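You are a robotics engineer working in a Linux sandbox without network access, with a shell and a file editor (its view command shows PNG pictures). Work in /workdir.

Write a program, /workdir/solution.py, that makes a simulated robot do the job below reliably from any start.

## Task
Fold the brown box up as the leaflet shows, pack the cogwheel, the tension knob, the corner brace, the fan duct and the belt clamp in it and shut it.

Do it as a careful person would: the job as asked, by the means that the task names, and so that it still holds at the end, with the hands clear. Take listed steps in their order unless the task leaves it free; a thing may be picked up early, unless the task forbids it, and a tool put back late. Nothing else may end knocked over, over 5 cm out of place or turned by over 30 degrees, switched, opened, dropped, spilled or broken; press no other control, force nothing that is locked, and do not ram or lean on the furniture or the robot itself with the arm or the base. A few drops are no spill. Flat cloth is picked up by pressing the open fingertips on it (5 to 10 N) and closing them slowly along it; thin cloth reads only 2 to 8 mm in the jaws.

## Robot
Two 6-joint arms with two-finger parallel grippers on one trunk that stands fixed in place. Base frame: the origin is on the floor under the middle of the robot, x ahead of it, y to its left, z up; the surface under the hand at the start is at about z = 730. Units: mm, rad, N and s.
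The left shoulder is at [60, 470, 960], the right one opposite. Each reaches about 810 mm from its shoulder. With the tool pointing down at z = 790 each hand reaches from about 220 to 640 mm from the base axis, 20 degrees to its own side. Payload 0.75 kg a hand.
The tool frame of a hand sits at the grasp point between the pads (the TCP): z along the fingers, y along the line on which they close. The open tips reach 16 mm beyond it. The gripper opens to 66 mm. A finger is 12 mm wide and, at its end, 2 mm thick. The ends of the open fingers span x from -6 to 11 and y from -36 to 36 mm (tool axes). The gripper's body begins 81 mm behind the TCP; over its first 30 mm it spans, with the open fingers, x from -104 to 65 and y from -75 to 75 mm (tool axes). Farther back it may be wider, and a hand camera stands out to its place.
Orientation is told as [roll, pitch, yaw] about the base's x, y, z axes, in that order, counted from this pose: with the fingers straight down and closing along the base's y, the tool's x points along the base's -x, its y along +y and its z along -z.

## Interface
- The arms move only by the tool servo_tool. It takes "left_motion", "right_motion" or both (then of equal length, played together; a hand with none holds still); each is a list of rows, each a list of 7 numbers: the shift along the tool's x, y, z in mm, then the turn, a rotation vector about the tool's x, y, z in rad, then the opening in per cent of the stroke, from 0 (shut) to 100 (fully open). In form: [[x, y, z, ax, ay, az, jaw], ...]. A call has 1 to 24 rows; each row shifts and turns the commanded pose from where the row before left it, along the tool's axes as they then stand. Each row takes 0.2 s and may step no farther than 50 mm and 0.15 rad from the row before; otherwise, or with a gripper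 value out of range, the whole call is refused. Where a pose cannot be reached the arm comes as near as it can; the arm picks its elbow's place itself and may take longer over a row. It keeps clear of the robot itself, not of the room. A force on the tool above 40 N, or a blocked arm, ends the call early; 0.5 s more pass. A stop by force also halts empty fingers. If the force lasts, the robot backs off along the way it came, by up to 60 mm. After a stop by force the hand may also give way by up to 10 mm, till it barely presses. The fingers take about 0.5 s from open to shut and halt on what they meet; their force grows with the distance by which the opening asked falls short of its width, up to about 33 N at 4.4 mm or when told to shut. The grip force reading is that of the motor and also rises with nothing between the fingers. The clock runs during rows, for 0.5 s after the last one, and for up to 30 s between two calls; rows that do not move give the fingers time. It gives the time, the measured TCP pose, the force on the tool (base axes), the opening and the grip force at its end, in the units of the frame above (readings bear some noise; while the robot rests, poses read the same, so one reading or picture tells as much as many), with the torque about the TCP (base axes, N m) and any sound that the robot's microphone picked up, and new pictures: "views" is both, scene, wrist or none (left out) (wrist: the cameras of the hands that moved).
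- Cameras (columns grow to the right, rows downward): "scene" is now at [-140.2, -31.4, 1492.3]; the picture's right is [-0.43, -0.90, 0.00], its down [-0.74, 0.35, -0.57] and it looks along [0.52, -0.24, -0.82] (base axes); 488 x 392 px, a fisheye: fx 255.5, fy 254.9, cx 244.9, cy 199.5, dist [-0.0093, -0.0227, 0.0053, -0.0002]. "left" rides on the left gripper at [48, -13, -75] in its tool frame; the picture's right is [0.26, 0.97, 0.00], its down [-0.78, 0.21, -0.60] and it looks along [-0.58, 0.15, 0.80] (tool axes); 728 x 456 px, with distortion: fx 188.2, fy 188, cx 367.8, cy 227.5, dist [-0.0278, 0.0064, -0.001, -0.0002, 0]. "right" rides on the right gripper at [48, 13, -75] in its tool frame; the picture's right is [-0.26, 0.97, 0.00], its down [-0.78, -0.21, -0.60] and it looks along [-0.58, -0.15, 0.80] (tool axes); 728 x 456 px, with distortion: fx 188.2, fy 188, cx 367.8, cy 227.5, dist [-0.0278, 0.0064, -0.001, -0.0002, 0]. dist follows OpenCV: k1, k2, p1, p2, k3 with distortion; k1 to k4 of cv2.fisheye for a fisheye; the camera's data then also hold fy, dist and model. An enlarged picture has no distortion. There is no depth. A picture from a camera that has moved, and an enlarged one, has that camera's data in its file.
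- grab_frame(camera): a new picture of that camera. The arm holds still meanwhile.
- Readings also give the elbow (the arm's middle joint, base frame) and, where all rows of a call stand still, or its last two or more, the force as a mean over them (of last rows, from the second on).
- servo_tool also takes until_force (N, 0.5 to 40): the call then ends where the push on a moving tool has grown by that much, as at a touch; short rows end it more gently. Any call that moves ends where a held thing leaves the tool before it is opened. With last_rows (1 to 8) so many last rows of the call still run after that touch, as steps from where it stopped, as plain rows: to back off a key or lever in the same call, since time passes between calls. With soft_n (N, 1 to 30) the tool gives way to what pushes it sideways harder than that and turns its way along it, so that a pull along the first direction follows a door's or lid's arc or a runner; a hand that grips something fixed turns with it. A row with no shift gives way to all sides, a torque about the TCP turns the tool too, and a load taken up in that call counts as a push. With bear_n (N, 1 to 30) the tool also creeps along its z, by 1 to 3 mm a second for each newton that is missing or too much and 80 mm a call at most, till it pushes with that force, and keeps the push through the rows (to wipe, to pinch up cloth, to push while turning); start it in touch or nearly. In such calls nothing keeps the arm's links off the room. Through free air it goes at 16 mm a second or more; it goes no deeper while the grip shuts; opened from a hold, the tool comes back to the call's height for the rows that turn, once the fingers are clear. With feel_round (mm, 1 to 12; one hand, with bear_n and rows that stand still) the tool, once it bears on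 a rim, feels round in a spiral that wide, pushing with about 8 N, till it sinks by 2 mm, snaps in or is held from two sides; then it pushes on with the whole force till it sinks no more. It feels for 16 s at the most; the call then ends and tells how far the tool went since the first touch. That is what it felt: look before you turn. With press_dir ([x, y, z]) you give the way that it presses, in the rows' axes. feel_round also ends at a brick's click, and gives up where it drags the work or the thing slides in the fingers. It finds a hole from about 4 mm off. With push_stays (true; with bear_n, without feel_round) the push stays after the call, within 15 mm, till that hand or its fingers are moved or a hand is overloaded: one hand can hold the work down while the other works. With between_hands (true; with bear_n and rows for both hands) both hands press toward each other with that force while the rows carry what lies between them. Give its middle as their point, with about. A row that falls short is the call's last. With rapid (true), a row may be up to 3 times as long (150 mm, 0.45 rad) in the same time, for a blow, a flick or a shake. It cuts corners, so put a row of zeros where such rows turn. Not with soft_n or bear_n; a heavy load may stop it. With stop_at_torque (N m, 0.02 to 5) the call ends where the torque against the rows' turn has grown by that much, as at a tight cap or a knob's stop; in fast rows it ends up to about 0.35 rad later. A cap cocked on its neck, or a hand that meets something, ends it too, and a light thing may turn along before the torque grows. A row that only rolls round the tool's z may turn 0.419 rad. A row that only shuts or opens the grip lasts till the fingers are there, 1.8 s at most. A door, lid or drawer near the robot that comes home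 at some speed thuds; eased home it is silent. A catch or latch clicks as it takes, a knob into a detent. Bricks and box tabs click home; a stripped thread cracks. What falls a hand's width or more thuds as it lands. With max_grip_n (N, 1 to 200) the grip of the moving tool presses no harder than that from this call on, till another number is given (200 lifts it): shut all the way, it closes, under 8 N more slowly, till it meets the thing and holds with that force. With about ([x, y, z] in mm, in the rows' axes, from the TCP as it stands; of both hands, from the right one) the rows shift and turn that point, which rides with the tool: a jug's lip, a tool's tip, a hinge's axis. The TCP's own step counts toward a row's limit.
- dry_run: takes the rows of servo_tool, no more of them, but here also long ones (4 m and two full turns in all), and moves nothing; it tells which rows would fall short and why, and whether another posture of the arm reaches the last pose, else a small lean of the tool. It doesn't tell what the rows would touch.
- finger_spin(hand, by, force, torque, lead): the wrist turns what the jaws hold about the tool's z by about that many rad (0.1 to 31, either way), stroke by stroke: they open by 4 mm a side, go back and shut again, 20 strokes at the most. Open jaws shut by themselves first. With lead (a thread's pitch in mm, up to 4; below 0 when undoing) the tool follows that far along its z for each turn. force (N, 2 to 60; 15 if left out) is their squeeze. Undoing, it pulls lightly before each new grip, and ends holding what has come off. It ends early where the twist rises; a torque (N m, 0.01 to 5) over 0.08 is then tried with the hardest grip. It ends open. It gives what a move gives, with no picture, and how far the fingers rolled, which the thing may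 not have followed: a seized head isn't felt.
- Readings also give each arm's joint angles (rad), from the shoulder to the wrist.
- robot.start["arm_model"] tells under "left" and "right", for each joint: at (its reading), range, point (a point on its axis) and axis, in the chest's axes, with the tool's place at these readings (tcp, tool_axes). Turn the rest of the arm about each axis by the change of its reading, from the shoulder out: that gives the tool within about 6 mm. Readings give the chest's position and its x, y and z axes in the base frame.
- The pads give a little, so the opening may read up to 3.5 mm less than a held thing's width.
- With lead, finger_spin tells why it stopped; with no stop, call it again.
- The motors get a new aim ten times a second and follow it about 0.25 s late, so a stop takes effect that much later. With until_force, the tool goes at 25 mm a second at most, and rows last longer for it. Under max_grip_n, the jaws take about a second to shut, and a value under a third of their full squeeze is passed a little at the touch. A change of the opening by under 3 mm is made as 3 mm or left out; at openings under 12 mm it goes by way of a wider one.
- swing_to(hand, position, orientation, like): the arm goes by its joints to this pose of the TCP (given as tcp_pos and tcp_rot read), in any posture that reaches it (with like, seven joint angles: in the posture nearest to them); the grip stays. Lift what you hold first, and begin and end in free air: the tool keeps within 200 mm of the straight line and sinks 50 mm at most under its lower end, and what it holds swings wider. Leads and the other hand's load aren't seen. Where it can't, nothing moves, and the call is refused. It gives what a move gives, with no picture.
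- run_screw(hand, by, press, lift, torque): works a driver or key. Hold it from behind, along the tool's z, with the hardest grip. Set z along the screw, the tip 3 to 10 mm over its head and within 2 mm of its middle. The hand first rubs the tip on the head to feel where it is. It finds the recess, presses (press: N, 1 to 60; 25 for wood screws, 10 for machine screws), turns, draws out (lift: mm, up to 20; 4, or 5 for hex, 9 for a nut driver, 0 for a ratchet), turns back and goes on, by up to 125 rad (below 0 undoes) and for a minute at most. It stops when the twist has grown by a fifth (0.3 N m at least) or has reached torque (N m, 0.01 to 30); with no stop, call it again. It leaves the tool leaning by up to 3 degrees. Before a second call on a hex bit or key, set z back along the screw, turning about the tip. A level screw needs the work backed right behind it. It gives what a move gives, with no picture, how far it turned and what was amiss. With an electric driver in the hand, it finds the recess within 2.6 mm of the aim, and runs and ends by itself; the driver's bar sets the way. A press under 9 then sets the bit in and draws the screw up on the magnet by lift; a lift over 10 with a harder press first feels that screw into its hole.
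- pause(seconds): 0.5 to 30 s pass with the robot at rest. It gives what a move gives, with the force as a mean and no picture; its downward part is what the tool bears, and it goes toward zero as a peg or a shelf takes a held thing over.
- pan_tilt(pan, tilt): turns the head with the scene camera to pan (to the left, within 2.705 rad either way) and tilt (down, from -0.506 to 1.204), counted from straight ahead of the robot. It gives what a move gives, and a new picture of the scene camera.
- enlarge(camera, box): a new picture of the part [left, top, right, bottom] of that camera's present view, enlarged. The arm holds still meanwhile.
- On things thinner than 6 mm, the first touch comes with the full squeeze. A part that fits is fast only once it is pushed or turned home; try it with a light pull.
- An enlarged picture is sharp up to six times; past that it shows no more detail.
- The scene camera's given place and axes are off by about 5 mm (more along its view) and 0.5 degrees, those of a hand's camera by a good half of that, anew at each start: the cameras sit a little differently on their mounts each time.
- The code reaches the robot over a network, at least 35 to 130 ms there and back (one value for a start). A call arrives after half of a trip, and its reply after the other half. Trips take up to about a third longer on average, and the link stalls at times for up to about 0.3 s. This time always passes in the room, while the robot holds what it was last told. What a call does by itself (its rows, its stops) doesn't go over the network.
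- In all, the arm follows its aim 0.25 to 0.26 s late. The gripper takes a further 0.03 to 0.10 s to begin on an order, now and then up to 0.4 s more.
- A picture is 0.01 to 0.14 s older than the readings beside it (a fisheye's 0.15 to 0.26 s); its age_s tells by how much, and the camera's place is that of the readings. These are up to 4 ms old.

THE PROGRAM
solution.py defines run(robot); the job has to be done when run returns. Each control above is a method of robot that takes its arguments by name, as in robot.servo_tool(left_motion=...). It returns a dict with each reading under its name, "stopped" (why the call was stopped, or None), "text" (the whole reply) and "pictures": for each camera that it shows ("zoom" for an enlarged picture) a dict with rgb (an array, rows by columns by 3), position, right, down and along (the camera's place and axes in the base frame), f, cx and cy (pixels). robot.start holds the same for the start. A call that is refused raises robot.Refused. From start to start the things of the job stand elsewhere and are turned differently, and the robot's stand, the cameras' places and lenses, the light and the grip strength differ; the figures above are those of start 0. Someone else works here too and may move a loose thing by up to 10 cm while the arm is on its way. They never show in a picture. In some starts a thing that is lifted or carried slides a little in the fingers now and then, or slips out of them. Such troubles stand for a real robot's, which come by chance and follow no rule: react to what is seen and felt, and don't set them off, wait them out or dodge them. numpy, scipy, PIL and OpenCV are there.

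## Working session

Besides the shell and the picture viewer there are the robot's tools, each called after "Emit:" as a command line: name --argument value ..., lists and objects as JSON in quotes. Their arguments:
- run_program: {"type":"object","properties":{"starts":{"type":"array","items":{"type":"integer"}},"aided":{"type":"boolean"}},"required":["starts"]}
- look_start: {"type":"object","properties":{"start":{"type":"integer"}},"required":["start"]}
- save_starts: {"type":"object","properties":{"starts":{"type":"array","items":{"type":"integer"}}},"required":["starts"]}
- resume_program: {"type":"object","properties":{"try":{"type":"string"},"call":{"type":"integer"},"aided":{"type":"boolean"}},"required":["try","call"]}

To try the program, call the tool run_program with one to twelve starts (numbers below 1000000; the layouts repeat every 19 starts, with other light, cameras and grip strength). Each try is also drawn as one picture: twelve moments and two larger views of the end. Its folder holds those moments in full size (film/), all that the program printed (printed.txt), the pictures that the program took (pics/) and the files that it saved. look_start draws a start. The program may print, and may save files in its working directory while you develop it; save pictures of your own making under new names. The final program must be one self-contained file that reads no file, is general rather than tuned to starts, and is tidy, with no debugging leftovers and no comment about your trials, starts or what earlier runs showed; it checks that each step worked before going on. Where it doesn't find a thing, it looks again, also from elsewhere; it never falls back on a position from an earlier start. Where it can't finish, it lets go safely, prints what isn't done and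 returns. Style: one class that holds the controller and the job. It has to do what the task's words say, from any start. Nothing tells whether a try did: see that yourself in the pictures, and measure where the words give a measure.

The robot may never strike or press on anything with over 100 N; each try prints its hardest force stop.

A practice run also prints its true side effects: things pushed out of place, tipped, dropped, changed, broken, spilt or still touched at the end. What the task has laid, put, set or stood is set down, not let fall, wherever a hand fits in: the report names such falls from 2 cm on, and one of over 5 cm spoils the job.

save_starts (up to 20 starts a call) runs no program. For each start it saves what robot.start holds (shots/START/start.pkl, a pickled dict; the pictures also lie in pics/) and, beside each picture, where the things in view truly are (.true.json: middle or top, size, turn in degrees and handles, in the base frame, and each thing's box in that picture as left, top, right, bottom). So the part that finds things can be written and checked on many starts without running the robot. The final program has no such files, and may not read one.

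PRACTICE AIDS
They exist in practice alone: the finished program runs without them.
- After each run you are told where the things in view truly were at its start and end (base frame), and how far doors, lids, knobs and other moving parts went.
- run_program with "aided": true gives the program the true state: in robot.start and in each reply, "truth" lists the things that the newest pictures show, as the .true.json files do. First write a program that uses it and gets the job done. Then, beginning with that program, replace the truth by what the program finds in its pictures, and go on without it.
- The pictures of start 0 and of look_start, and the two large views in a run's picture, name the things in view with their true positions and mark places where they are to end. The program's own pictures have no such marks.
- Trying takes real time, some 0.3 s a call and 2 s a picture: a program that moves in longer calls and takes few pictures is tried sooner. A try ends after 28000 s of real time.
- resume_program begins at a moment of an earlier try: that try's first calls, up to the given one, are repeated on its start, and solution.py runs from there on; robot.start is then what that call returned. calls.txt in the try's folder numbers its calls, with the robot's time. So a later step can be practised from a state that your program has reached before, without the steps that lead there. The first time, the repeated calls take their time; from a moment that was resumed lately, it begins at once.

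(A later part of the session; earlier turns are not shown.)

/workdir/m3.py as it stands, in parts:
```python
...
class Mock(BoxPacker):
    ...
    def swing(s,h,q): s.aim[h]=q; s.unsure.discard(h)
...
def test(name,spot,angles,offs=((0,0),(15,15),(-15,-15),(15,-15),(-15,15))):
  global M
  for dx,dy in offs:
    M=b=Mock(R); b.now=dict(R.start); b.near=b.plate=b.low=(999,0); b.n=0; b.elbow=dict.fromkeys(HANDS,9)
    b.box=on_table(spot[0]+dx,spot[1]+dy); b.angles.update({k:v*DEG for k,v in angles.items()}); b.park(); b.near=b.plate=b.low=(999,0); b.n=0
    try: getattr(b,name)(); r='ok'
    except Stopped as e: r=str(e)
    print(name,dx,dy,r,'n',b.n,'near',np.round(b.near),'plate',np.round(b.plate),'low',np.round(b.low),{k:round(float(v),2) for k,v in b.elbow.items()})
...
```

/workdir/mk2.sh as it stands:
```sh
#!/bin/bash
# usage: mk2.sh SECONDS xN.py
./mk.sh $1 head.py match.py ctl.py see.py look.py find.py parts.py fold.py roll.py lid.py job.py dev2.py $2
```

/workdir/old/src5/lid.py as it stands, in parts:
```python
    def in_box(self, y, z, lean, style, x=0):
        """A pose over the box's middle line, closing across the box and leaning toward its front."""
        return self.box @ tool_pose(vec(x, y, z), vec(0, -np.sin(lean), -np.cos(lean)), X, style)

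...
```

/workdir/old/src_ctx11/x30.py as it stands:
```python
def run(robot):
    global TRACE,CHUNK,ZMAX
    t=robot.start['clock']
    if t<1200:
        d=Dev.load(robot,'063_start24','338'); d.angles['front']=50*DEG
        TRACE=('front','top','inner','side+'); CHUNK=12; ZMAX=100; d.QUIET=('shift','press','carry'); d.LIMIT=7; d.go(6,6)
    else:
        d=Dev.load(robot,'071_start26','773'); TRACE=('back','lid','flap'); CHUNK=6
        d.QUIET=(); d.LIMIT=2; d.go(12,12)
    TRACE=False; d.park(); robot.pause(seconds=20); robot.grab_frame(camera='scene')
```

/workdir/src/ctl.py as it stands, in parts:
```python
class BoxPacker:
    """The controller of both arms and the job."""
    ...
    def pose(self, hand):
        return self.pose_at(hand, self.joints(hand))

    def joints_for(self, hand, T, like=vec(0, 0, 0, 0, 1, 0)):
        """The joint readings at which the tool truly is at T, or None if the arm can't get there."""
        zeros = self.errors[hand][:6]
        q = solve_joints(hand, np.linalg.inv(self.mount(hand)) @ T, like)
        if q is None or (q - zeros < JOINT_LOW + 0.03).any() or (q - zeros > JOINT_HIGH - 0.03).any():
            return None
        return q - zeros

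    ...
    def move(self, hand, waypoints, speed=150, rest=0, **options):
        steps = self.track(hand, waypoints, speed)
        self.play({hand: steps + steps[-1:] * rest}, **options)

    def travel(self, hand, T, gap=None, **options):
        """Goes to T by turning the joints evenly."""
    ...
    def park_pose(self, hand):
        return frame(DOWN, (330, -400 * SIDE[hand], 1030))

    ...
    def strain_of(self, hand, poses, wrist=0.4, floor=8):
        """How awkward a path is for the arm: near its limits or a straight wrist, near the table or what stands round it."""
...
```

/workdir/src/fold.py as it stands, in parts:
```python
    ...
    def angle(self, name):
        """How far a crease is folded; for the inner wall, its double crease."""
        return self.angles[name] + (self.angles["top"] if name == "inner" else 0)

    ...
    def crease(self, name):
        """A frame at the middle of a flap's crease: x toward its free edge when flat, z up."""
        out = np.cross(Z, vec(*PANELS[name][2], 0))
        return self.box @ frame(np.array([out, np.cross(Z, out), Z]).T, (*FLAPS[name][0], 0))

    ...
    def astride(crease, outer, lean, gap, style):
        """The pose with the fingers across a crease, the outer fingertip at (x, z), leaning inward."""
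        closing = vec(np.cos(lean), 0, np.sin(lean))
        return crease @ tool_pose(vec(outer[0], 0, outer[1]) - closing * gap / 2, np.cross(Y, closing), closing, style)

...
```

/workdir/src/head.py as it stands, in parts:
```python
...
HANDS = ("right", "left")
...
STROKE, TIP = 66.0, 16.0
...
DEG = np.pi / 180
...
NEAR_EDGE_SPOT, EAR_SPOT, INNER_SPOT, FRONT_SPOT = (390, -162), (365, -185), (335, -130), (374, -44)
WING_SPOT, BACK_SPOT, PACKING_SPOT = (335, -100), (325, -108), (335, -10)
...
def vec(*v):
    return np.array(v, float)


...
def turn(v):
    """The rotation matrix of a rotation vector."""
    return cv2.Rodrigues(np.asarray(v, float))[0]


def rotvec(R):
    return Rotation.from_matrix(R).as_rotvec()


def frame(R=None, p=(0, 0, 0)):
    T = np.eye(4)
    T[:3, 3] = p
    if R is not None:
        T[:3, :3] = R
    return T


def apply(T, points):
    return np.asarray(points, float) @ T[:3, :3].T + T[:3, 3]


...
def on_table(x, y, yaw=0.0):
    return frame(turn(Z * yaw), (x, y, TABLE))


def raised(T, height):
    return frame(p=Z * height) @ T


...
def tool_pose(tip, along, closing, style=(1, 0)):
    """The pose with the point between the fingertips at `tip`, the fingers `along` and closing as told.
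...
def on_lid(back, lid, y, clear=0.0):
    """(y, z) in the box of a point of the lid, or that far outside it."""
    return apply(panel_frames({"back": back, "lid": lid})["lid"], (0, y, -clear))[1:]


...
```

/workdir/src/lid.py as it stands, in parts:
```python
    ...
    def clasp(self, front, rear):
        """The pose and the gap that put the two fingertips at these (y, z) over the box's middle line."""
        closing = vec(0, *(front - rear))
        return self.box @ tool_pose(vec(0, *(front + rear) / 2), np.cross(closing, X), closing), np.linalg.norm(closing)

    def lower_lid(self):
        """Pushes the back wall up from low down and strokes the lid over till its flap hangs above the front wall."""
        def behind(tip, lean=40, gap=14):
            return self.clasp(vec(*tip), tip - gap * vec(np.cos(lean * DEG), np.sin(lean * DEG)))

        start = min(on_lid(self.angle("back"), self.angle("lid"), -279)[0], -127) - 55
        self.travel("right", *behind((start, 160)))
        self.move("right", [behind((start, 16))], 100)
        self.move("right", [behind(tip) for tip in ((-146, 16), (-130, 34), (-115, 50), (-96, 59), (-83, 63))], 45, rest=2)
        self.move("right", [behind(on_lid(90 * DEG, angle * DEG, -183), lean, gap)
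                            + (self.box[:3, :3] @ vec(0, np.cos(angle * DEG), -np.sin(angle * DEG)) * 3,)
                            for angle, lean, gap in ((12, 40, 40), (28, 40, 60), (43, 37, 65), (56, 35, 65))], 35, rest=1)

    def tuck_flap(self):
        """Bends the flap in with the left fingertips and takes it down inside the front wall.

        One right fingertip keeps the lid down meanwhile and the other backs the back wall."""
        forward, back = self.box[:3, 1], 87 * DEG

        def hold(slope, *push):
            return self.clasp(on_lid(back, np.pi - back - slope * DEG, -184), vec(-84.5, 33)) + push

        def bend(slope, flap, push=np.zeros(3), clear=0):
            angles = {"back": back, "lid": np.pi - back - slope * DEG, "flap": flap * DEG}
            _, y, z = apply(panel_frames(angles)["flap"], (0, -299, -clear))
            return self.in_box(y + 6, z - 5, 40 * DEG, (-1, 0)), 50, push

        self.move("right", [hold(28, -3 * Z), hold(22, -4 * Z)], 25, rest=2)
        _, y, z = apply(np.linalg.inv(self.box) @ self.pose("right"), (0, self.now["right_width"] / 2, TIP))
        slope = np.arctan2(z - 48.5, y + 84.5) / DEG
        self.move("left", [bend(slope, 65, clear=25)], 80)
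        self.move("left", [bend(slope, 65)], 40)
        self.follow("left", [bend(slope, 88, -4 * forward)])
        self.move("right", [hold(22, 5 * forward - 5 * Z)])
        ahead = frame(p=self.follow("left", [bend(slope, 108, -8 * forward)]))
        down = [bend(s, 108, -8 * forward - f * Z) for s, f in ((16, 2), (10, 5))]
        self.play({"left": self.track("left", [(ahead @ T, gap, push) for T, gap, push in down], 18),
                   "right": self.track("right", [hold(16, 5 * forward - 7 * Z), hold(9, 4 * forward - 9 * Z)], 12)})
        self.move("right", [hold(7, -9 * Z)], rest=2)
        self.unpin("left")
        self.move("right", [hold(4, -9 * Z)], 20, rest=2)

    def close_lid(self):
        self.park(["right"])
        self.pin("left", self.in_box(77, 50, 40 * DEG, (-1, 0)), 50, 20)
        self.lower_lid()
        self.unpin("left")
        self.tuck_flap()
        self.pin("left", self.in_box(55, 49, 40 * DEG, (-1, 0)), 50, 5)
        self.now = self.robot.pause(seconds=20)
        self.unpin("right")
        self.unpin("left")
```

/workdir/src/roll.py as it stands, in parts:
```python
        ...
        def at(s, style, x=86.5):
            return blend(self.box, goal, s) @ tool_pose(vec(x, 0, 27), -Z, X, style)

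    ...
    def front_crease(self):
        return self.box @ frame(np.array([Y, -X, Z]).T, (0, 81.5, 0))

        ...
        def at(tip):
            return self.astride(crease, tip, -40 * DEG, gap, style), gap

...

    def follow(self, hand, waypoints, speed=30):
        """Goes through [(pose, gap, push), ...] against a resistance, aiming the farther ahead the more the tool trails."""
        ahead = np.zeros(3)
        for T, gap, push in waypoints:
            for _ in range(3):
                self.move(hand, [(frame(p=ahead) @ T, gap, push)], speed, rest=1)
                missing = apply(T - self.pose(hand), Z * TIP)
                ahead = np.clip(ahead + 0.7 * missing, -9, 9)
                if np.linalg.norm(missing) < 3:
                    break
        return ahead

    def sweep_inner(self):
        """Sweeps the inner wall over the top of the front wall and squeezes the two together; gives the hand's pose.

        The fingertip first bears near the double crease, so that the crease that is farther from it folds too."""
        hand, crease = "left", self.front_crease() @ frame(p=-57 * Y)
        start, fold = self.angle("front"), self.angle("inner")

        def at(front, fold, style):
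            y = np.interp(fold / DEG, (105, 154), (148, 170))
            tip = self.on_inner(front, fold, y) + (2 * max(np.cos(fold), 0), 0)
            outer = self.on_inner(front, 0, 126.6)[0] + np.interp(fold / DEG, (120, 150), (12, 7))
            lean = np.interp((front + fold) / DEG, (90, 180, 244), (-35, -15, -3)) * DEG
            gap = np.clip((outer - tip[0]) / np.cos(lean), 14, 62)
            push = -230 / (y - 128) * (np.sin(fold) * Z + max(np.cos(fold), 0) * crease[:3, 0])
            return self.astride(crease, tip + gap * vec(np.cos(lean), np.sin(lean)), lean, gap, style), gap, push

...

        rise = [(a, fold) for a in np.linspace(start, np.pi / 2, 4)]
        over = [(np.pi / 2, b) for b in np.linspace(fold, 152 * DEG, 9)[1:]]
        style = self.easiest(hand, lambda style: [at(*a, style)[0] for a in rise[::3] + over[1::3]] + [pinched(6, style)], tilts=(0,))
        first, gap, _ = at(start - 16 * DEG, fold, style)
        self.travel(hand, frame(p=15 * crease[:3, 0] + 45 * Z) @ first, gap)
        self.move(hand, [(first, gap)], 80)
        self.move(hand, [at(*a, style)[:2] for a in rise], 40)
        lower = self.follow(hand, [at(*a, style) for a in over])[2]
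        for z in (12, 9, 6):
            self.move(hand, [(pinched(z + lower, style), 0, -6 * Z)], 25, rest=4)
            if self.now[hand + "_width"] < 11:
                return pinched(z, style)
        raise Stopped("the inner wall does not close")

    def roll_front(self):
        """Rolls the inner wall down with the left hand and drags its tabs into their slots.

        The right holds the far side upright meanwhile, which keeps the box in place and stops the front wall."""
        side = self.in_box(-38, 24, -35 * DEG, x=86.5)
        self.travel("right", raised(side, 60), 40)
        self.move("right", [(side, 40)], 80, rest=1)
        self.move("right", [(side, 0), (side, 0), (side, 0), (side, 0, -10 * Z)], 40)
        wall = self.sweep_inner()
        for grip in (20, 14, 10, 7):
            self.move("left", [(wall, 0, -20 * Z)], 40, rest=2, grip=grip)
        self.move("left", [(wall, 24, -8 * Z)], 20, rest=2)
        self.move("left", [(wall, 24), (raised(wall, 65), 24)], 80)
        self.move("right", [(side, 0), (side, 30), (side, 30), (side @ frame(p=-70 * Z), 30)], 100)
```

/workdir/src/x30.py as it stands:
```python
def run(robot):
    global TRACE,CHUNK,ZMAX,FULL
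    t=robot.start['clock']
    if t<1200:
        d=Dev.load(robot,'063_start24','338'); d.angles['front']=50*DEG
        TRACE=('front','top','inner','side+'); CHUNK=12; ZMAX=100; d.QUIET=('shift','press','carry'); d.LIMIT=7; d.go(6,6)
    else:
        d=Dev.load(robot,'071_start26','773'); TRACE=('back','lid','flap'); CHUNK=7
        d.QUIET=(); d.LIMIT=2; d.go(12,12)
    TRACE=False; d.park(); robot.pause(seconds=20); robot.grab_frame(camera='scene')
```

View /workdir/v/a.png

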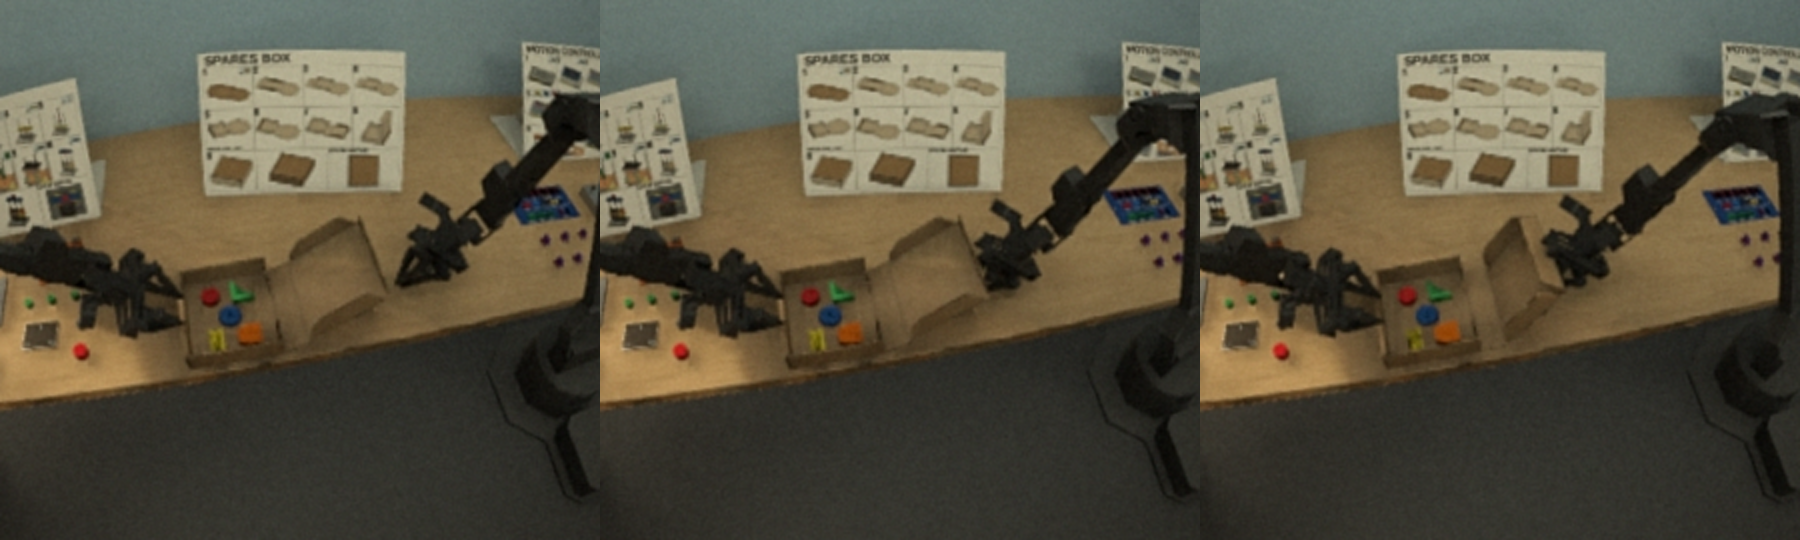

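```bash
cd /workdir
python3 - <<'EOF'
s=open('src/lid.py').read()
i=s.index("    def lower_lid"); j=s.index("    def tuck_flap")
s=s[:i]+'''    def lower_lid(self):
        """Pushes the back wall up from low down and strokes the lid over till its flap hangs above the front wall."""
        def behind(tip, gap=50):
            return self.in_box(*tip, -40 * DEG), gap

        def stroke(angle, lean=40, gap=14, roll=0):
            tip = on_lid(90 * DEG, angle * DEG, -183)
            T, gap = self.clasp(tip, tip - gap * vec(np.cos(lean * DEG), np.sin(lean * DEG)))
            return T @ frame(turn(Z * roll * DEG)), gap, self.box[:3, :3] @ vec(0, np.cos(angle * DEG), -np.sin(angle * DEG)) * 3

        edge = on_lid(self.angle("back"), self.angle("lid"), -279)
        if edge[0] < -127 and edge[1] < 165:                         # so low an edge would catch under the hand's camera
            path = [edge + (-25, -48), edge + (13, -40), (max(edge[0] + 25, -160), 128), (-85, 122), (-88, 62), (-138, 28)]
        else:
            path = [(min(edge[0], -127) - 55, 10), (-150, 10), (-134, 31)]
        self.travel("right", *behind((path[0][0] - 10, 190)))
        self.move("right", [behind((path[0][0] - 10, path[0][1]))], 100)
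        self.move("right", [behind(tip) for tip in path + [(-119, 47), (-100, 56), (-86, 60)]], 45, rest=2)
        self.move("right", [behind((-86, 60), 14), stroke(12, roll=-90), stroke(28, roll=-90), stroke(32),
                            stroke(43, 37, 65), stroke(56, 35, 65)], 35, rest=1)

'''+s[j:]
open('src/lid.py','w').write(s)
EOF
cat > t5.py <<'EOF'
exec(open('m3.py').read().split("if __name__")[0])
b=Mock(R); b.box=on_table(335,-10)
print(b.in_box(-80,90,-40*DEG)[:3,:3].round(2)); T,g=b.clasp(vec(-80,90),vec(-80,90)-14*vec(np.cos(.7),np.sin(.7))); print((T@frame(turn(Z*-90*DEG)))[:3,:3].round(2))
test('close_lid',PACKING_SPOT,dict(back=35,lid=5)); test('close_lid',PACKING_SPOT,dict(back=47,lid=30),((0,0),)); test('close_lid',PACKING_SPOT,dict(back=15,lid=10),((0,0),))
EOF
python3 t5.py
```

```text
[[ 0.   1.   0. ]
 [ 0.8  0.   0.6]
 [ 0.6  0.  -0.8]]
[[-0.  -1.   0. ]
 [-0.8  0.   0.6]
 [-0.6  0.  -0.8]]
close_lid 0 0 ok n 23 near [61. 18.] plate [66.  2.] low [39.  5.] {'right': 1.23, 'left': 1.52}
close_lid 15 15 ok n 23 near [61. 18.] plate [81.  2.] low [39.  5.] {'right': 1.23, 'left': 1.52}
close_lid -15 -15 ok n 23 near [61. 18.] plate [52.  2.] low [39.  5.] {'right': 1.23, 'left': 1.52}
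close_lid 15 -15 ok n 23 near [61. 18.] plate [81.  2.] low [37.  2.] {'right': 1.23, 'left': 1.52}
close_lid -15 15 ok n 23 near [61. 18.] plate [52.  2.] low [39.  5.] {'right': 1.23, 'left': 1.52}
close_lid 0 0 ok n 23 near [61. 18.] plate [66.  2.] low [21.  5.] {'right': 1.23, 'left': 1.52}
close_lid 0 0 ok n 23 near [61. 18.] plate [66.  2.] low [39.  5.] {'right': 1.23, 'left': 1.52}
```

```bash
cd /workdir; sed -i 's/roll=-90/roll=90/g' src/lid.py; python3 t5.py | tail -3; ./mk2.sh 3000 x30.py
```

```text
close_lid -15 15 ok n 23 near [61. 18.] plate [52.  2.] low [39.  5.] {'right': 1.23, 'left': 1.52}
close_lid 0 0 ok n 23 near [61. 18.] plate [66.  2.] low [21.  5.] {'right': 1.23, 'left': 1.52}
close_lid 0 0 ok n 23 near [61. 18.] plate [66.  2.] low [39.  5.] {'right': 1.23, 'left': 1.52}
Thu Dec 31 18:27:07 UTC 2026
```

Emit:
resume_program --try "071_start26" --call 773 --aided true

```text
start 26: the program ran to its end; ended at 2054 s after 55 calls; force stops 0; side effects: none; picture: runs/076_start26/film.png
truly, at the start (base frame, mm): brown box middle [438.0, -230.0, 731.0], turned 175.0 degrees; cogwheel middle [310.0, 88.0, 738.0], turned -22.0 degrees; brown box inside top [438.0, -232.0, 733.0], turned 175.0 degrees; tension knob middle [624.0, 105.0, 738.0], turned 96.0 degrees; corner brace middle [415.0, 3.0, 739.0], turned -96.0 degrees; fan duct middle [494.0, 56.0, 738.0], turned -9.0 degrees; belt clamp middle [431.0, 88.0, 738.0], turned 29.0 degrees; brown box back wall middle [429.0, -334.0, 731.0], turned to -0.0 degrees (shut 90.0, open 0.0); brown box left side middle [547.0, -240.0, 731.0], turned to 0.0 degrees (shut 90.0, open 0.0); brown box front wall middle [447.0, -126.0, 731.0], turned to -0.0 degrees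 (shut 90.0, open 0.0); brown box right side middle [329.0, -221.0, 731.0], turned to -0.0 degrees (shut 90.0, open 0.0); brown box left back ear middle [537.0, -343.0, 731.0], turned to 0.0 degrees (shut 90.0, open 0.0); top bearing middle [375.0, 260.0, 735.0], turned -90.0 degrees; hand knob middle [315.0, 260.0, 739.0], turned -90.0 degrees; brown box wall top middle [449.0, -100.0, 731.0], turned to -0.0 degrees (shut 90.0, open 0.0); bed spacer middle [440.0, 275.0, 738.0], turned -90.0 degrees
truly, at the end (base frame, mm): brown box middle [342.0, -14.0, 731.0], turned 179.0 degrees; cogwheel middle [341.0, -14.0, 741.0], turned -62.0 degrees; brown box inside top [342.0, -16.0, 733.0], turned 179.0 degrees; tension knob middle [386.0, 14.0, 741.0], turned -156.0 degrees; corner brace middle [387.0, -45.0, 742.0], turned -90.0 degrees; fan duct middle [294.0, -41.0, 741.0], turned -2.0 degrees; belt clamp middle [294.0, 16.0, 741.0], turned -1.0 degrees; bed plate middle [365.0, 345.0, 734.0], turned -94.0 degrees; top bridge middle [320.0, 510.0, 738.0], turned -88.0 degrees; bed spacer middle [440.0, 375.0, 738.0], turned -90.0 degrees; bed spacer middle [440.0, 325.0, 738.0], turned -90.0 degrees; hand knob middle [315.0, 260.0, 739.0], turned -90.0 degrees; top bearing middle [375.0, 260.0, 735.0], turned -90.0 degrees; lift base middle [460.0, 510.0, 755.0], turned -90.0 degrees; bed spacer middle [440.0, 275.0, 738.0], turned -90.0 degrees; bed arm middle [532.0, 324.0, 744.0], turned -88.0 degrees
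truly, parts that move: brown box back wall turns from 90 (shut) to 0 (open) degrees: -0 at the start, -0 to 90.6 on the way, 87.4 at the end; brown box left side turns from 90 (shut) to 0 (open) degrees: 0 at the start, 0 to 89.9 on the way, 89.9 at the end; brown box front wall turns from 90 (shut) to 0 (open) degrees: -0 at the start, -0 to 89.4 on the way, 89.4 at the end; brown box right side turns from 90 (shut) to 0 (open) degrees: -0 at the start, -0 to 89.6 on the way, 89.6 at the end; brown box left back ear turns from 90 (shut) to 0 (open) degrees: 0 at the start, 0 to 91.8 on the way, 89.4 at the end; brown box wall top turns from 90 (shut) to 0 (open) degrees: -0 at the start, -0 to 93.5 on the way, 93.5 at the end; brown box inner wall turns from 90 (shut) to 0 (open) degrees: 85.8 at the start, 85.5 to 85.8 on the way, 85.5 at the end; brown box right back ear turns from 90 (shut) to 0 (open) degrees: 91.4 at the start, 89.3 to 91.4 on the way, 89.4 at the end
```

```bash
cd /workdir; cut -c1-200 runs/076_start26/log.txt | head -70
```

```text
== 12 shutting the lid (call 773)
778 t1920 lid (339,-12,-0.5) [35,0]true[30,5]
   > 778 close_lid 
     785r -280,66 w50 F-1,5 (340,-11,0.0) 30,5,71
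     786r -232,74 w50 F-1,-6  31,5,71
     787r -182,113 w50 F-1,-7  48,8,71
     788r -127,125 w50 F-7,3  66,12,71
     789r -88,105 w50 F-0,4  83,13,71
     790r -104,52 w50 F2,3  73,9,71
     791r -125,43 w50 F-1,-6  63,9,71
     792r -88,60 w50 F-8,4  89,9,71
     793r -79,84 w14 F-1,-6  91,11,71
     794r -60,95 w14 F-7,3  91,26,71
     795r -57,98 w14 F-8,4 (340,-10,0.0) 91,28,71
     796r -54,99|-64,90 w14 F-7,5  91,29,71
     797r -35,84|-89,46 w66 F-8,6  91,52,71
     798l 121,103 w50 F-7,-6  91,52,71
     799r -35,70|-89,33 w66 F-6,5 (340,-9,0.0) 91,64,71
     800l 92,108 w50 F7,4  91,64,71
     801l 78,90 w50 F8,5 (340,-10,0.0) 91,65,74
     802l 70,89 w50 F10,4 (341,-11,0.0) 89,68,92
     803l 68,87 w50 F1,5 (341,-12,-1.0) 88,71,92
     804l 71,81 w50 F1,4  87,71,90
     805r -30,69|-84,32 w65 F-5,2 (340,-12,-1.0) 88,72,88
     806l 64,85 w50 F14,-0  88,72,116
     807l 63,85 w50 F14,4  87,72,119
     808l 63,84 w50 F7,3  87,71,120
     809l 65,68 w50 F2,2 (342,-12,-1.0) 88,75,122
     809r -28,66|-85,35 w65 F-11,8  88,75,122
     810l 67,47 w50 F2,4  87,83,115
     810r -27,59|-84,34 w62 F-8,6  87,83,115
     811r -27,56|-85,33 w62 F-8,9 (342,-14,-1.0) 86,85,113
     812l 120,93 w50 F-6,-6 (342,-13,-2.0) 88,89,89
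     813r -30,48|-87,29 w60 F-7,4 (342,-14,-2.0) 88,93,86
     818r -48,120|-104,101 w59 F8,-5 (342,-13,-1.0) 88,95,85
     819l 100,103 w50 F-7,-6  88,95,84
824 t2026 lid (342,-13,-1.2) [88,92]
END cpu 11 {'back': 88, 'side+': 90, 'front': 89, 'side-': 90, 'back ear+': 89, 'top': 94, 'wing-': 93, 'back ear-': 89, 'lid': 95, 'front ear-': 90, 'inner': 86, 'front ear+': 90, 'wing+': 89, 'flap'
```

```bash
cd /workdir
python3 - <<'EOF'
s=open('src/lid.py').read()
s=s.replace("(0, -299, -clear)","(0, -301, -clear)")
s=s.replace('self.follow("left", [bend(slope, 108, -8 * forward)])','self.follow("left", [bend(slope, 103, -7 * forward)])')
s=s.replace("bend(s, 108, -8 * forward - f * Z)","bend(s, 104, -7 * forward - f * Z)")
s=s.replace("hold(4, -9 * Z)","hold(5, -8 * Z)")
s=s.replace("self.in_box(55, 49, 40 * DEG, (-1, 0)), 50, 5)","self.in_box(55, 50, 40 * DEG, (-1, 0)), 50, 3)")
open('src/lid.py','w').write(s)
EOF
./mk2.sh 3000 x30.py
```

```text
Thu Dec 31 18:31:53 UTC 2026
```

Emit:
resume_program --try "063_start24" --call 338 --aided true

```text
start 24: the program ran to its end; ended at 1397 s after 260 calls; force stops 0; side effects: none; picture: runs/077_start24/film.png
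truly, at the start (base frame, mm): brown box middle [335.0, -94.0, 731.0], turned 172.0 degrees; cogwheel middle [511.0, 274.0, 738.0], turned -123.0 degrees; brown box inside top [335.0, -95.0, 733.0], turned 172.0 degrees; tension knob middle [527.0, 43.0, 738.0], turned 127.0 degrees; corner brace middle [401.0, 141.0, 739.0], turned -25.0 degrees; fan duct middle [302.0, 245.0, 738.0], turned 179.0 degrees; belt clamp middle [587.0, 135.0, 738.0], turned -148.0 degrees; bed arm middle [482.0, 424.0, 744.0], turned -88.0 degrees; bed spacer middle [390.0, 375.0, 738.0], turned -90.0 degrees; bed spacer middle [390.0, 425.0, 738.0], turned -90.0 degrees; bed spacer middle [390.0, 475.0, 738.0], turned -90.0 degrees; top bearing middle [325.0, 360.0, 735.0], turned -90.0 degrees; bed plate middle [315.0, 445.0, 734.0], turned -94.0 degrees; lift leaflet middle [689.0, 540.0, 863.0], turned -90.0 degrees; hand knob middle [265.0, 360.0, 739.0], turned -90.0 degrees; brown box right side middle [227.0, -77.0, 731.0], turned to -0.0 degrees (shut 90.0, open 0.0)
truly, at the end (base frame, mm): brown box middle [363.0, -49.0, 732.0], turned 179.0 degrees; cogwheel middle [511.0, 274.0, 738.0], turned -123.0 degrees; brown box inside top [363.0, -50.0, 733.0], turned 179.0 degrees; tension knob middle [527.0, 43.0, 738.0], turned 127.0 degrees; corner brace middle [401.0, 141.0, 739.0], turned -25.0 degrees; fan duct middle [302.0, 245.0, 738.0], turned 179.0 degrees; belt clamp middle [587.0, 135.0, 738.0], turned -148.0 degrees; top bearing middle [325.0, 360.0, 735.0], turned -90.0 degrees; bed spacer middle [390.0, 375.0, 738.0], turned -90.0 degrees; bed spacer middle [390.0, 425.0, 738.0], turned -90.0 degrees; bed plate middle [315.0, 445.0, 734.0], turned -94.0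 degrees; hand knob middle [265.0, 360.0, 739.0], turned -90.0 degrees; bed spacer middle [390.0, 475.0, 738.0], turned -90.0 degrees; brown box lid flap middle [358.0, -347.0, 731.0], turned to 0.0 degrees (shut 90.0, open 0.0); bed arm middle [482.0, 424.0, 744.0], turned -88.0 degrees; brown box lid middle [360.0, -252.0, 731.0], turned to 0.0 degrees (shut 90.0, open 0.0)
truly, parts that move: brown box right side turns from 90 (shut) to 0 (open) degrees: -0 at the start, -0 to 92 on the way, 85.4 at the end; brown box inner wall turns from 90 (shut) to 0 (open) degrees: 19.9 at the start, 19.8 to 123.9 on the way, 72.6 at the end; brown box wall top turns from 90 (shut) to 0 (open) degrees: 2.6 at the start, 2.5 to 60.7 on the way, 34.3 at the end; brown box left front ear turns from 90 (shut) to 0 (open) degrees: 89.4 at the start, 88.9 to 97 on the way, 89.4 at the end; brown box front wall turns from 90 (shut) to 0 (open) degrees: 48.2 at the start, 47.2 to 90.8 on the way, 52.3 at the end; brown box right front ear turns from 90 (shut) to 0 (open) degrees: 89.3 at the start, 88.5 to 98.9 on the way, 88.9 at the end; brown box left side turns from 90 (shut) to 0 (open) degrees: 84.7 at the start, 84.7 to 92 on the way, 84.8 at the end; brown box back wall turns from 90 (shut) to 0 (open) degrees: -0 at the start, -0.1 to -0 on the way, -0 at the end
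```

```bash
cd /workdir; cut -c1-200 runs/077_start24/log.txt | head -70
```

```text
== 6 the front wall (call 338)
   > 342 shift 
355 t938 inner (372,-46,0.0) [50,4,13]true[47,2,20]
   > 355 roll_front 
     358r -39,24 w40 F-8,4 (371,-46,0.0) 47,2,20,85
     359r -38,25 w2 F5,9 (373,-45,-1.0) 47,2,20,90
     361l 147,35|136,43 w14 F7,4  47,2,20,90
     362l 96,59|81,68 w17 F11,2  88,3,20,90
     363l 89,60|69,70 w22 F12,3 (372,-46,-1.0) 91,11,31,90
     364l 89,60|69,70 w22 F9,4  91,11,31,90
     365l 89,60|69,71 w23 F4,5  91,11,31,90
     366l 91,52|67,63 w26 F10,10  91,16,44,90
     367l 91,52|68,63 w26 F7,9  91,16,44,90
     368l 90,53|66,64 w26 F6,10  91,17,44,90
     369l 97,41|67,53 w33 F8,8  86,19,83,90
     370l 99,42|68,53 w32 F8,6  85,17,85,90
     371l 99,43|69,54 w32 F9,5  85,15,83,90
     372l 102,43|68,53 w36 F10,8  86,15,89,90
     373l 99,42|65,52 w36 F11,8  90,15,89,91
     374l 98,41|64,51 w36 F12,8  91,15,89,91
     375l 98,40|63,48 w36 F12,7  91,16,96,91
     376l 95,36|57,42 w39 F12,6  91,16,102,91
     377l 95,34|57,40 w39 F-13,6  91,16,105,91
     378l 96,32|58,39 w39 F-14,5  90,16,109,91
     379l 92,29|53,33 w39 F13,6  90,15,113,91
     380l 91,25|52,30 w39 F-5,7  90,16,115,91
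     381l 91,24|53,29 w39 F2,8  90,17,117,91
     382l 85,19|52,22 w33 F11,8 (372,-45,-1.0) 90,21,120,91
     383l 88,16|54,19 w34 F-16,-1  90,24,122,91
     384l 88,16|55,19 w34 F-3,1  90,22,124,91
     385l 83,14|75,14 w8 F15,18 (372,-44,-2.0) 91,58,122,91
     386l 84,13|75,13 w8 F-1,18  91,59,120,91
     387l 84,13|75,13 w9 F-1,18  90,60,119,91
     388l 84,11|75,11 w9 F-3,15  90,60,119,91
     389l 84,4|75,4 w9 F-4,12 (371,-44,-1.0) 91,60,119,91
     390l 93,5|69,5 w24 F5,0  90,54,118,90
     391l 87,77|64,77 w24 F2,-6 (371,-45,-1.0) 52,33,72,90
     392r -75,81 w30 F8,-6 (370,-46,-1.0) 52,33,72,85
402 t1018 inner (371,-45,-0.3) [52,72,30]true[52,33,72]
   > 402 roll_front 
     405r -37,26 w40 F-8,5  52,33,72,85
     406r -38,27 w2 F2,10 (369,-45,-1.0) 52,33,72,90
     408l 132,36|108,47 w26 F10,7  53,34,72,90
     409l 96,42|62,50 w34 F14,3  74,36,78,90
     410l 101,37|64,44 w38 F10,8  72,38,86,90
     411l 100,37|63,45 w37 F12,9  72,38,86,91
     412l 98,36|62,43 w37 F10,9  74,38,88,91
     413l 95,34|58,40 w37 F13,6  75,37,88,91
     414l 94,32|54,39 w40 F13,6  76,37,89,91
     415l 91,30|51,36 w40 F14,6  78,37,91,91
     416l 92,28|52,34 w40 F-9,6  79,35,94,91
     417l 92,26|51,32 w41 F-15,3  81,33,100,91
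     418l 93,26|52,32 w41 F4,4  81,33,100,91
     419l 93,25|53,31 w41 F7,6  82,33,100,91
     420l 94,20|55,24 w38 F10,4  85,37,106,91
     421l 93,15|57,18 w36 F13,5 (369,-44,-1.0) 87,43,108,91
     422l 92,15|57,18 w35 F14,3  87,43,107,91
     423l 89,14|56,17 w33 F12,3  87,44,108,91
     424l 83,15|75,15 w8 F11,4 (370,-46,-1.0) 91,58,121,91
     425l 83,14|75,14 w8 F-14,20  91,60,120,91
     426l 84,13|75,13 w9 F-16,19  90,60,119,91
     427l 84,11|75,11 w9 F-9,16  90,60,119,91
     428l 84,4|75,4 w9 F-1,12 (369,-45,-1.0) 90,60,119,91
     429l 95,5|71,5 w24 F2,2  90,57,119,90
     430l 91,79|67,79 w24 F3,-6  52,34,72,90
     431r -77,79 w30 F7,-6  52,34,72,85
441 t1088 inner (369,-45,-0.3) [51,71,33]true[52,34,72]
   > 441 roll_front 
     444r -38,24 w40 F-7,5  52,34,72,85
     445r -37,25 w2 F4,10 (368,-45,-1.0) 52,34,72,90
```

```bash
cd /workdir
python3 - <<'EOF'
s=open('src/roll.py').read()
i=s.index("    def follow"); j=s.index("    def sweep_inner")
print(s[i:j])
s=s.replace('''    def follow(self, hand, waypoints, speed=30):
        """Goes through [(pose, gap, push), ...] against a resistance, aiming the farther ahead the more the tool trails."""
        ahead = np.zeros(3)
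        for T, gap, push in waypoints:
            for _ in range(3):
                self.move(hand, [(frame(p=ahead) @ T, gap, push)], speed, rest=1)
                missing = apply(T - self.pose(hand), Z * TIP)
                ahead = np.clip(ahead + 0.7 * missing, -9, 9)
''','''    def follow(self, hand, waypoints, axes=1):
        """Goes through [(pose, gap, push), ...] against a resistance, aiming the farther ahead the more the tool trails."""
        ahead = np.zeros(3)
        for T, gap, push in waypoints:
            for _ in range(3):
                self.move(hand, [(frame(p=ahead) @ T, gap, push)], 30, rest=1)
                missing = apply(T - self.pose(hand), Z * TIP) * axes
                ahead = np.clip(ahead + 0.7 * missing, -10, 10)
''')
s=s.replace('''            push = -230 / (y - 128) * (np.sin(fold) * Z + max(np.cos(fold), 0) * crease[:3, 0])
''','''            inward, down = 260 / (y - 128) * vec(max(np.cos(fold) + 0.6 * np.sin(fold), 0), np.sin(fold) - 0.6 * np.cos(fold))
            push = -inward * crease[:3, 0] - down * Z
''')
s=s.replace("lower = self.follow(hand, [at(*a, style) for a in over])[2]","lower = self.follow(hand, [at(*a, style) for a in over], Z)[2]")
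s=s.replace("(side, 0, -10 * Z)], 40)","(side, 0, 4 * self.box[:3, 1] - 20 * Z)], 40)")
open('src/roll.py','w').write(s)
EOF
sed -i 's/d.LIMIT=7; d.go(6,6)/d.LIMIT=3; d.go(6,6)/' src/x30.py; ./mk2.sh 3000 x30.py
```

```text
    def follow(self, hand, waypoints, speed=30):
        """Goes through [(pose, gap, push), ...] against a resistance, aiming the farther ahead the more the tool trails."""
        ahead = np.zeros(3)
        for T, gap, push in waypoints:
            for _ in range(3):
                self.move(hand, [(frame(p=ahead) @ T, gap, push)], speed, rest=1)
                missing = apply(T - self.pose(hand), Z * TIP)
                ahead = np.clip(ahead + 0.7 * missing, -9, 9)
                if np.linalg.norm(missing) < 3:
                    break
        return ahead


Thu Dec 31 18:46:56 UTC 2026
```

Emit:
resume_program --try "063_start24" --call 338 --aided true

```text
start 24: the program ran to its end; ended at 1082 s after 70 calls; force stops 1, the hardest at 42 N; side effects: spares box inner is still touched; picture: runs/078_start24/film.png
truly, at the start (base frame, mm): brown box middle [335.0, -94.0, 731.0], turned 172.0 degrees; cogwheel middle [511.0, 274.0, 738.0], turned -123.0 degrees; brown box inside top [335.0, -95.0, 733.0], turned 172.0 degrees; tension knob middle [527.0, 43.0, 738.0], turned 127.0 degrees; corner brace middle [401.0, 141.0, 739.0], turned -25.0 degrees; fan duct middle [302.0, 245.0, 738.0], turned 179.0 degrees; belt clamp middle [587.0, 135.0, 738.0], turned -148.0 degrees; bed arm middle [482.0, 424.0, 744.0], turned -88.0 degrees; bed spacer middle [390.0, 375.0, 738.0], turned -90.0 degrees; bed spacer middle [390.0, 425.0, 738.0], turned -90.0 degrees; bed spacer middle [390.0, 475.0, 738.0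], turned -90.0 degrees; top bearing middle [325.0, 360.0, 735.0], turned -90.0 degrees; bed plate middle [315.0, 445.0, 734.0], turned -94.0 degrees; lift leaflet middle [689.0, 540.0, 863.0], turned -90.0 degrees; hand knob middle [265.0, 360.0, 739.0], turned -90.0 degrees; brown box right side middle [227.0, -77.0, 731.0], turned to -0.0 degrees (shut 90.0, open 0.0)
truly, at the end (base frame, mm): brown box middle [287.0, 408.0, 926.0], turned -179.0 degrees; cogwheel middle [511.0, 274.0, 738.0], turned -123.0 degrees; brown box inside top [287.0, 406.0, 926.0], turned -179.0 degrees; tension knob middle [527.0, 43.0, 738.0], turned 127.0 degrees; corner brace middle [403.0, 164.0, 739.0], turned -18.0 degrees; fan duct middle [302.0, 245.0, 738.0], turned 179.0 degrees; belt clamp middle [587.0, 135.0, 738.0], turned -148.0 degrees; brown box inner wall middle [283.0, 427.0, 1001.0], turned to 46.1 degrees (shut 90.0, open 0.0); brown box wall top middle [282.0, 443.0, 1020.0], turned to 68.3 degrees (shut 90.0, open 0.0); brown box front wall middle [282.0, 457.0, 1001.0], turned to 77.4 degrees (shut 90.0, open 0.0); brown box left side middle [374.0, 394.0, 947.0], turned to 87.6 degrees (shut 90.0, open 0.0); brown box left back ear middle [352.0, 336.0, 894.0], turned to 89.9 degrees (shut 90.0, open 0.0); brown box right side middle [199.0, 392.0, 939.0], turned to 87.6 degrees (shut 90.0, open 0.0); brown box right back ear middle [228.0, 333.0, 887.0], turned to 86.5 degrees (shut 90.0, open 0.0); brown box back wall middle [291.0, 331.0, 857.0], turned to 3.9 degrees (shut 90.0, open 0.0); brown box lid middle [295.0, 250.0, 799.0], turned to 3.4 degrees (shut 90.0, open 0.0)
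truly, parts that move: brown box right side turns from 90 (shut) to 0 (open) degrees: -0 at the start, -0 to 90.4 on the way, 87.6 at the end; brown box inner wall turns from 90 (shut) to 0 (open) degrees: 19.9 at the start, 19.8 to 65.5 on the way, 46.1 at the end; brown box wall top turns from 90 (shut) to 0 (open) degrees: 2.6 at the start, 2.5 to 97.3 on the way, 68.3 at the end; brown box left front ear turns from 90 (shut) to 0 (open) degrees: 89.4 at the start, 88.3 to 96 on the way, 88.3 at the end; brown box front wall turns from 90 (shut) to 0 (open) degrees: 48.2 at the start, 47.4 to 90.9 on the way, 77.4 at the end; brown box right front ear turns from 90 (shut) to 0 (open) degrees: 89.3 at the start, 87.9 to 92.9 on the way, 88.3 at the end; brown box left side turns from 90 (shut) to 0 (open) degrees: 84.7 at the start, 84.7 to 91.2 on the way, 87.6 at the end; brown box back wall turns from 90 (shut) to 0 (open) degrees: -0 at the start, -0 to 4.3 on the way, 3.9 at the end
```

```bash
cd /workdir; cut -c1-200 runs/078_start24/log.txt | head -70
```

```text
== 6 the front wall (call 338)
   > 342 shift 
355 t938 inner (372,-46,0.3) [50,4,13]true[47,2,20]
   > 355 roll_front 
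     358r -38,24 w40 F-6,5 (371,-46,0.0) 47,2,20,85
     359r -37,25 w2 F-0,20  47,2,20,90
     361l 148,34|136,42 w14 F7,4  47,2,20,90
     362l 95,59|80,68 w17 F11,2  88,3,20,91
     363l 71,72|52,83 w22 F10,1  91,12,34,91
     364l 69,69|49,80 w22 F3,5  91,13,37,91
     365l 69,69|49,80 w22 F3,5  91,13,37,91
     366l 69,61|45,74 w28 F12,9  91,16,46,91
     367l 69,62|45,74 w28 F11,8 (370,-46,0.0) 91,16,46,91
     368l 69,60|44,73 w28 F11,8  91,16,46,91
     369l 69,59|41,72 w31 F8,15  91,20,46,91
     370l 70,58|42,71 w31 F9,15  91,21,46,91
     371l 69,59|41,71 w31 F8,15  91,22,46,91
     372l 74,52|42,63 w34 F8,17  80,54,52,91
     373l 73,52|42,63 w34 F7,17  80,56,52,91
     374l 73,52|41,63 w34 F6,17  80,57,51,91
     375l 74,52|42,61 w33 F6,22  80,59,51,91
     376l 74,51|42,60 w33 F6,22  80,60,50,91
     377l 73,50|41,59 w33 F6,22  80,63,50,91
     378l 74,50|37,58 w38 F7,24  79,65,48,91
     379l 75,49|38,57 w38 F5,24 (370,-46,-1.0) 79,67,48,91
     380l 75,49|38,57 w38 F4,24  79,69,48,91
     381l 75,47|36,54 w39 F14,30  79,75,47,91
     382l 75,47|36,54 w39 F13,30  80,75,47,91
     383l 74,48|36,54 w39 F11,30  80,75,47,91
     384l 69,37|36,42 w34 F3,24  88,85,66,91
     385l 69,37|36,42 w34 F2,24  88,88,62,91
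     386l 68,37|35,41 w34 F1,22 (370,-45,-1.0) 88,90,60,91
   !! 387 servo_tool stopped in row 2 (left hand): the force on the tool passed its limit at 42 N (the readings are from after the 
     387l 67,37|67,37 w0 F8,4 (373,-47,-2.0) 91,97,52,91
   STOP roll_front wall = self.sweep_inner() 
   ?? locate 395 q 0.10 moved 33 (348,-23,-4.7)
   ?? locate 395 q 0.20 moved 173 (246,72,0.7)
   ?? locate 397 q 0.14 moved 76 (336,21,-5.5)
   ?? locate 397 q 0.07 moved 210 (551,63,-49.7)
   ?? locate 399 q 0.04 moved 111 (283,21,13.4)
   ?? locate 399 q 0.11 moved 135 (266,-131,-14.7)
   ?? locate 401 q 0.12 moved 45 (353,-5,-0.6)
   ?? locate 401 q 0.08 moved 168 (248,67,-0.6)
   ?? locate 403 q 0.11 moved 78 (333,22,0.7)
   ?? locate 403 q 0.16 moved 129 (344,80,-9.7)
   ?? locate 405 q 0.04 moved 112 (276,12,9.5)
   ?? locate 405 q 0.12 moved 92 (298,8,-17.2)
FAILED Unfinished('the box is not to be seen') ['fold_front:self.bring_to(spot, "inner")', 'bring_to:view = self.glance(name)', 'glance:raise Unfinished("the box is not to be seen")']
```

```bash
cd /workdir
cat > src/x31.py <<'EOF'
import re
def run(robot):
    d=BoxPacker(robot); d.box=raised(on_table(*FRONT_SPOT),50)
    for h in HANDS: d.swing(h,d.joints_for(h,d.park_pose(h)))
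    crease=d.front_crease()@frame(p=-57*Y)
    def scan(R,z,y=76):
        last=d.sent['right']; rows=[]; xs=list(range(-100,1,10))
        for x in xs:
            T=d.box@frame(R,vec(x,y,z)-R[:,2]*TIP); S=np.linalg.inv(last)@T; last=T
            rows.append([*S[:3,3].tolist(),*rotvec(S[:3,:3]).tolist(),0.0])
        t=robot.dry_run(right_motion=rows)['text']
        bad=re.findall(r'\(row (\d+)[^;]*?(other arm|body|joint|reach)',t)
        return f'{z}:'+(f'{xs[int(bad[0][0])-1]}{bad[0][1][0]}' if bad else 'ok' if 'every row' in t else t[:80])
    def ori(along,closing,flip): return tool_pose(vec(0,0,0),along,closing,(flip,0))[:3,:3]
    for flip in (1,-1):
        L=d.astride(crease,(1.5,0),0,10,(flip,0)); q=d.joints_for('left',L)
        print('left flip',flip,L[:3,0].round(1),None if q is None else q.round(2),d.strain_of('left',[L]))
        if q is None: continue
        d.swing('left',q)
        for tag,t,lean,cl,fl in (('Y+30',30,0,Y,1),('Y-25',25,0,Y,-1),('X+20',20,0,X,1),('X+30',30,0,X,1),('X+25b',25,20,X,1),('X+10b',10,35,X,1),('X-25',25,0,X,-1)):
            R=ori(vec(np.tan(t*DEG),np.tan(lean*DEG),-1),cl,fl); T=d.box@frame(R,vec(-120,-20,110)); q=d.joints_for('right',T)
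            if q is None: print(tag,'no ik'); continue
            try: d.swing('right',q)
            except robot.Refused as e: print(tag,e); continue
            print(tag,q.round(1),*[scan(R,z) for z in (120,90,60,30,0)])
        d.swing('right',d.joints_for('right',d.park_pose('right')))
EOF
./mk2.sh 900 x31.py
```

```text
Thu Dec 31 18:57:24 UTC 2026
```

Emit:
run_program --starts '[0]' --aided true

```text
start 0: the program ran to its end; ended at 47 s after 66 calls; force stops 0; side effects: none; picture: runs/079_start0/film.png
truly, at the start (base frame, mm): brown box middle [358.0, -155.0, 731.0], turned 151.0 degrees; cogwheel middle [254.0, 258.0, 738.0], turned 2.0 degrees; brown box inside top [357.0, -156.0, 733.0], turned 151.0 degrees; tension knob middle [465.0, 136.0, 738.0], turned -57.0 degrees; corner brace middle [232.0, 28.0, 739.0], turned 146.0 degrees; fan duct middle [393.0, 99.0, 738.0], turned 47.0 degrees; belt clamp middle [322.0, 87.0, 738.0], turned 38.0 degrees; brown box right side middle [263.0, -101.0, 731.0], turned to -0.0 degrees (shut 90.0, open 0.0); brown box right front ear middle [316.0, -8.0, 731.0], turned to -0.0 degrees (shut 90.0, open 0.0); top bearing middle [275.0, 310.0, 735.0], turned -90.0 degrees; bed spacer middle [340.0, 325.0, 738.0], turned -90.0 degrees; brown box right back ear middle [212.0, -191.0, 731.0], turned to 0.0 degrees (shut 90.0, open 0.0); brown box front wall middle [409.0, -64.0, 731.0], turned to -0.0 degrees (shut 90.0, open 0.0); hand knob middle [215.0, 310.0, 739.0], turned -90.0 degrees; brown box wall top middle [422.0, -41.0, 731.0], turned to -0.0 degrees (shut 90.0, open 0.0); brown box inner wall middle [434.0, -19.0, 731.0], turned to -0.0 degrees (shut 90.0, open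 0.0)
truly, at the end (base frame, mm): brown box middle [358.0, -155.0, 731.0], turned 151.0 degrees; cogwheel middle [254.0, 258.0, 738.0], turned 2.0 degrees; brown box inside top [357.0, -156.0, 733.0], turned 151.0 degrees; tension knob middle [465.0, 136.0, 738.0], turned -57.0 degrees; corner brace middle [232.0, 28.0, 739.0], turned 146.0 degrees; fan duct middle [393.0, 99.0, 738.0], turned 47.0 degrees; belt clamp middle [322.0, 87.0, 738.0], turned 38.0 degrees; brown box inner wall middle [434.0, -19.0, 731.0], turned to -0.0 degrees (shut 90.0, open 0.0); brown box wall top middle [422.0, -41.0, 731.0], turned to -0.0 degrees (shut 90.0, open 0.0); brown box front wall middle [409.0, -64.0, 731.0], turned to -0.0 degrees (shut 90.0, open 0.0); brown box right front ear middle [316.0, -8.0, 731.0], turned to -0.0 degrees (shut 90.0, open 0.0); brown box left front ear middle [505.0, -115.0, 731.0], turned to -0.0 degrees (shut 90.0, open 0.0); brown box right side middle [263.0, -101.0, 731.0], turned to -0.0 degrees (shut 90.0, open 0.0); brown box left side middle [453.0, -208.0, 731.0], turned to 0.0 degrees (shut 90.0, open 0.0); box leaflet middle [629.0, -138.0, 863.0], turned -92.0 degrees; brown box left lid wing middle [343.0, -383.0, 731.0], turned to 0.0 degrees (shut 90.0, open 0.0)
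truly, parts that move: brown box right side turns from 90 (shut) to 0 (open) degrees: -0 at the start, -0 to -0 on the way, -0 at the end; brown box right front ear turns from 90 (shut) to 0 (open) degrees: -0 at the start, -0 to -0 on the way, -0 at the end; brown box right back ear turns from 90 (shut) to 0 (open) degrees: 0 at the start, 0 to 0 on the way, 0 at the end; brown box front wall turns from 90 (shut) to 0 (open) degrees: -0 at the start, -0 to -0 on the way, -0 at the end; brown box wall top turns from 90 (shut) to 0 (open) degrees: -0 at the start, -0 to -0 on the way, -0 at the end; brown box inner wall turns from 90 (shut) to 0 (open) degrees: -0 at the start, -0 to -0 on the way, -0 at the end; brown box left lid wing turns from 90 (shut) to 0 (open) degrees: 0 at the start, 0 to 0 on the way, 0 at the end; brown box lid turns from 90 (shut) to 0 (open) degrees: -0 at the start, -0 to -0 on the way, -0 at the end
```

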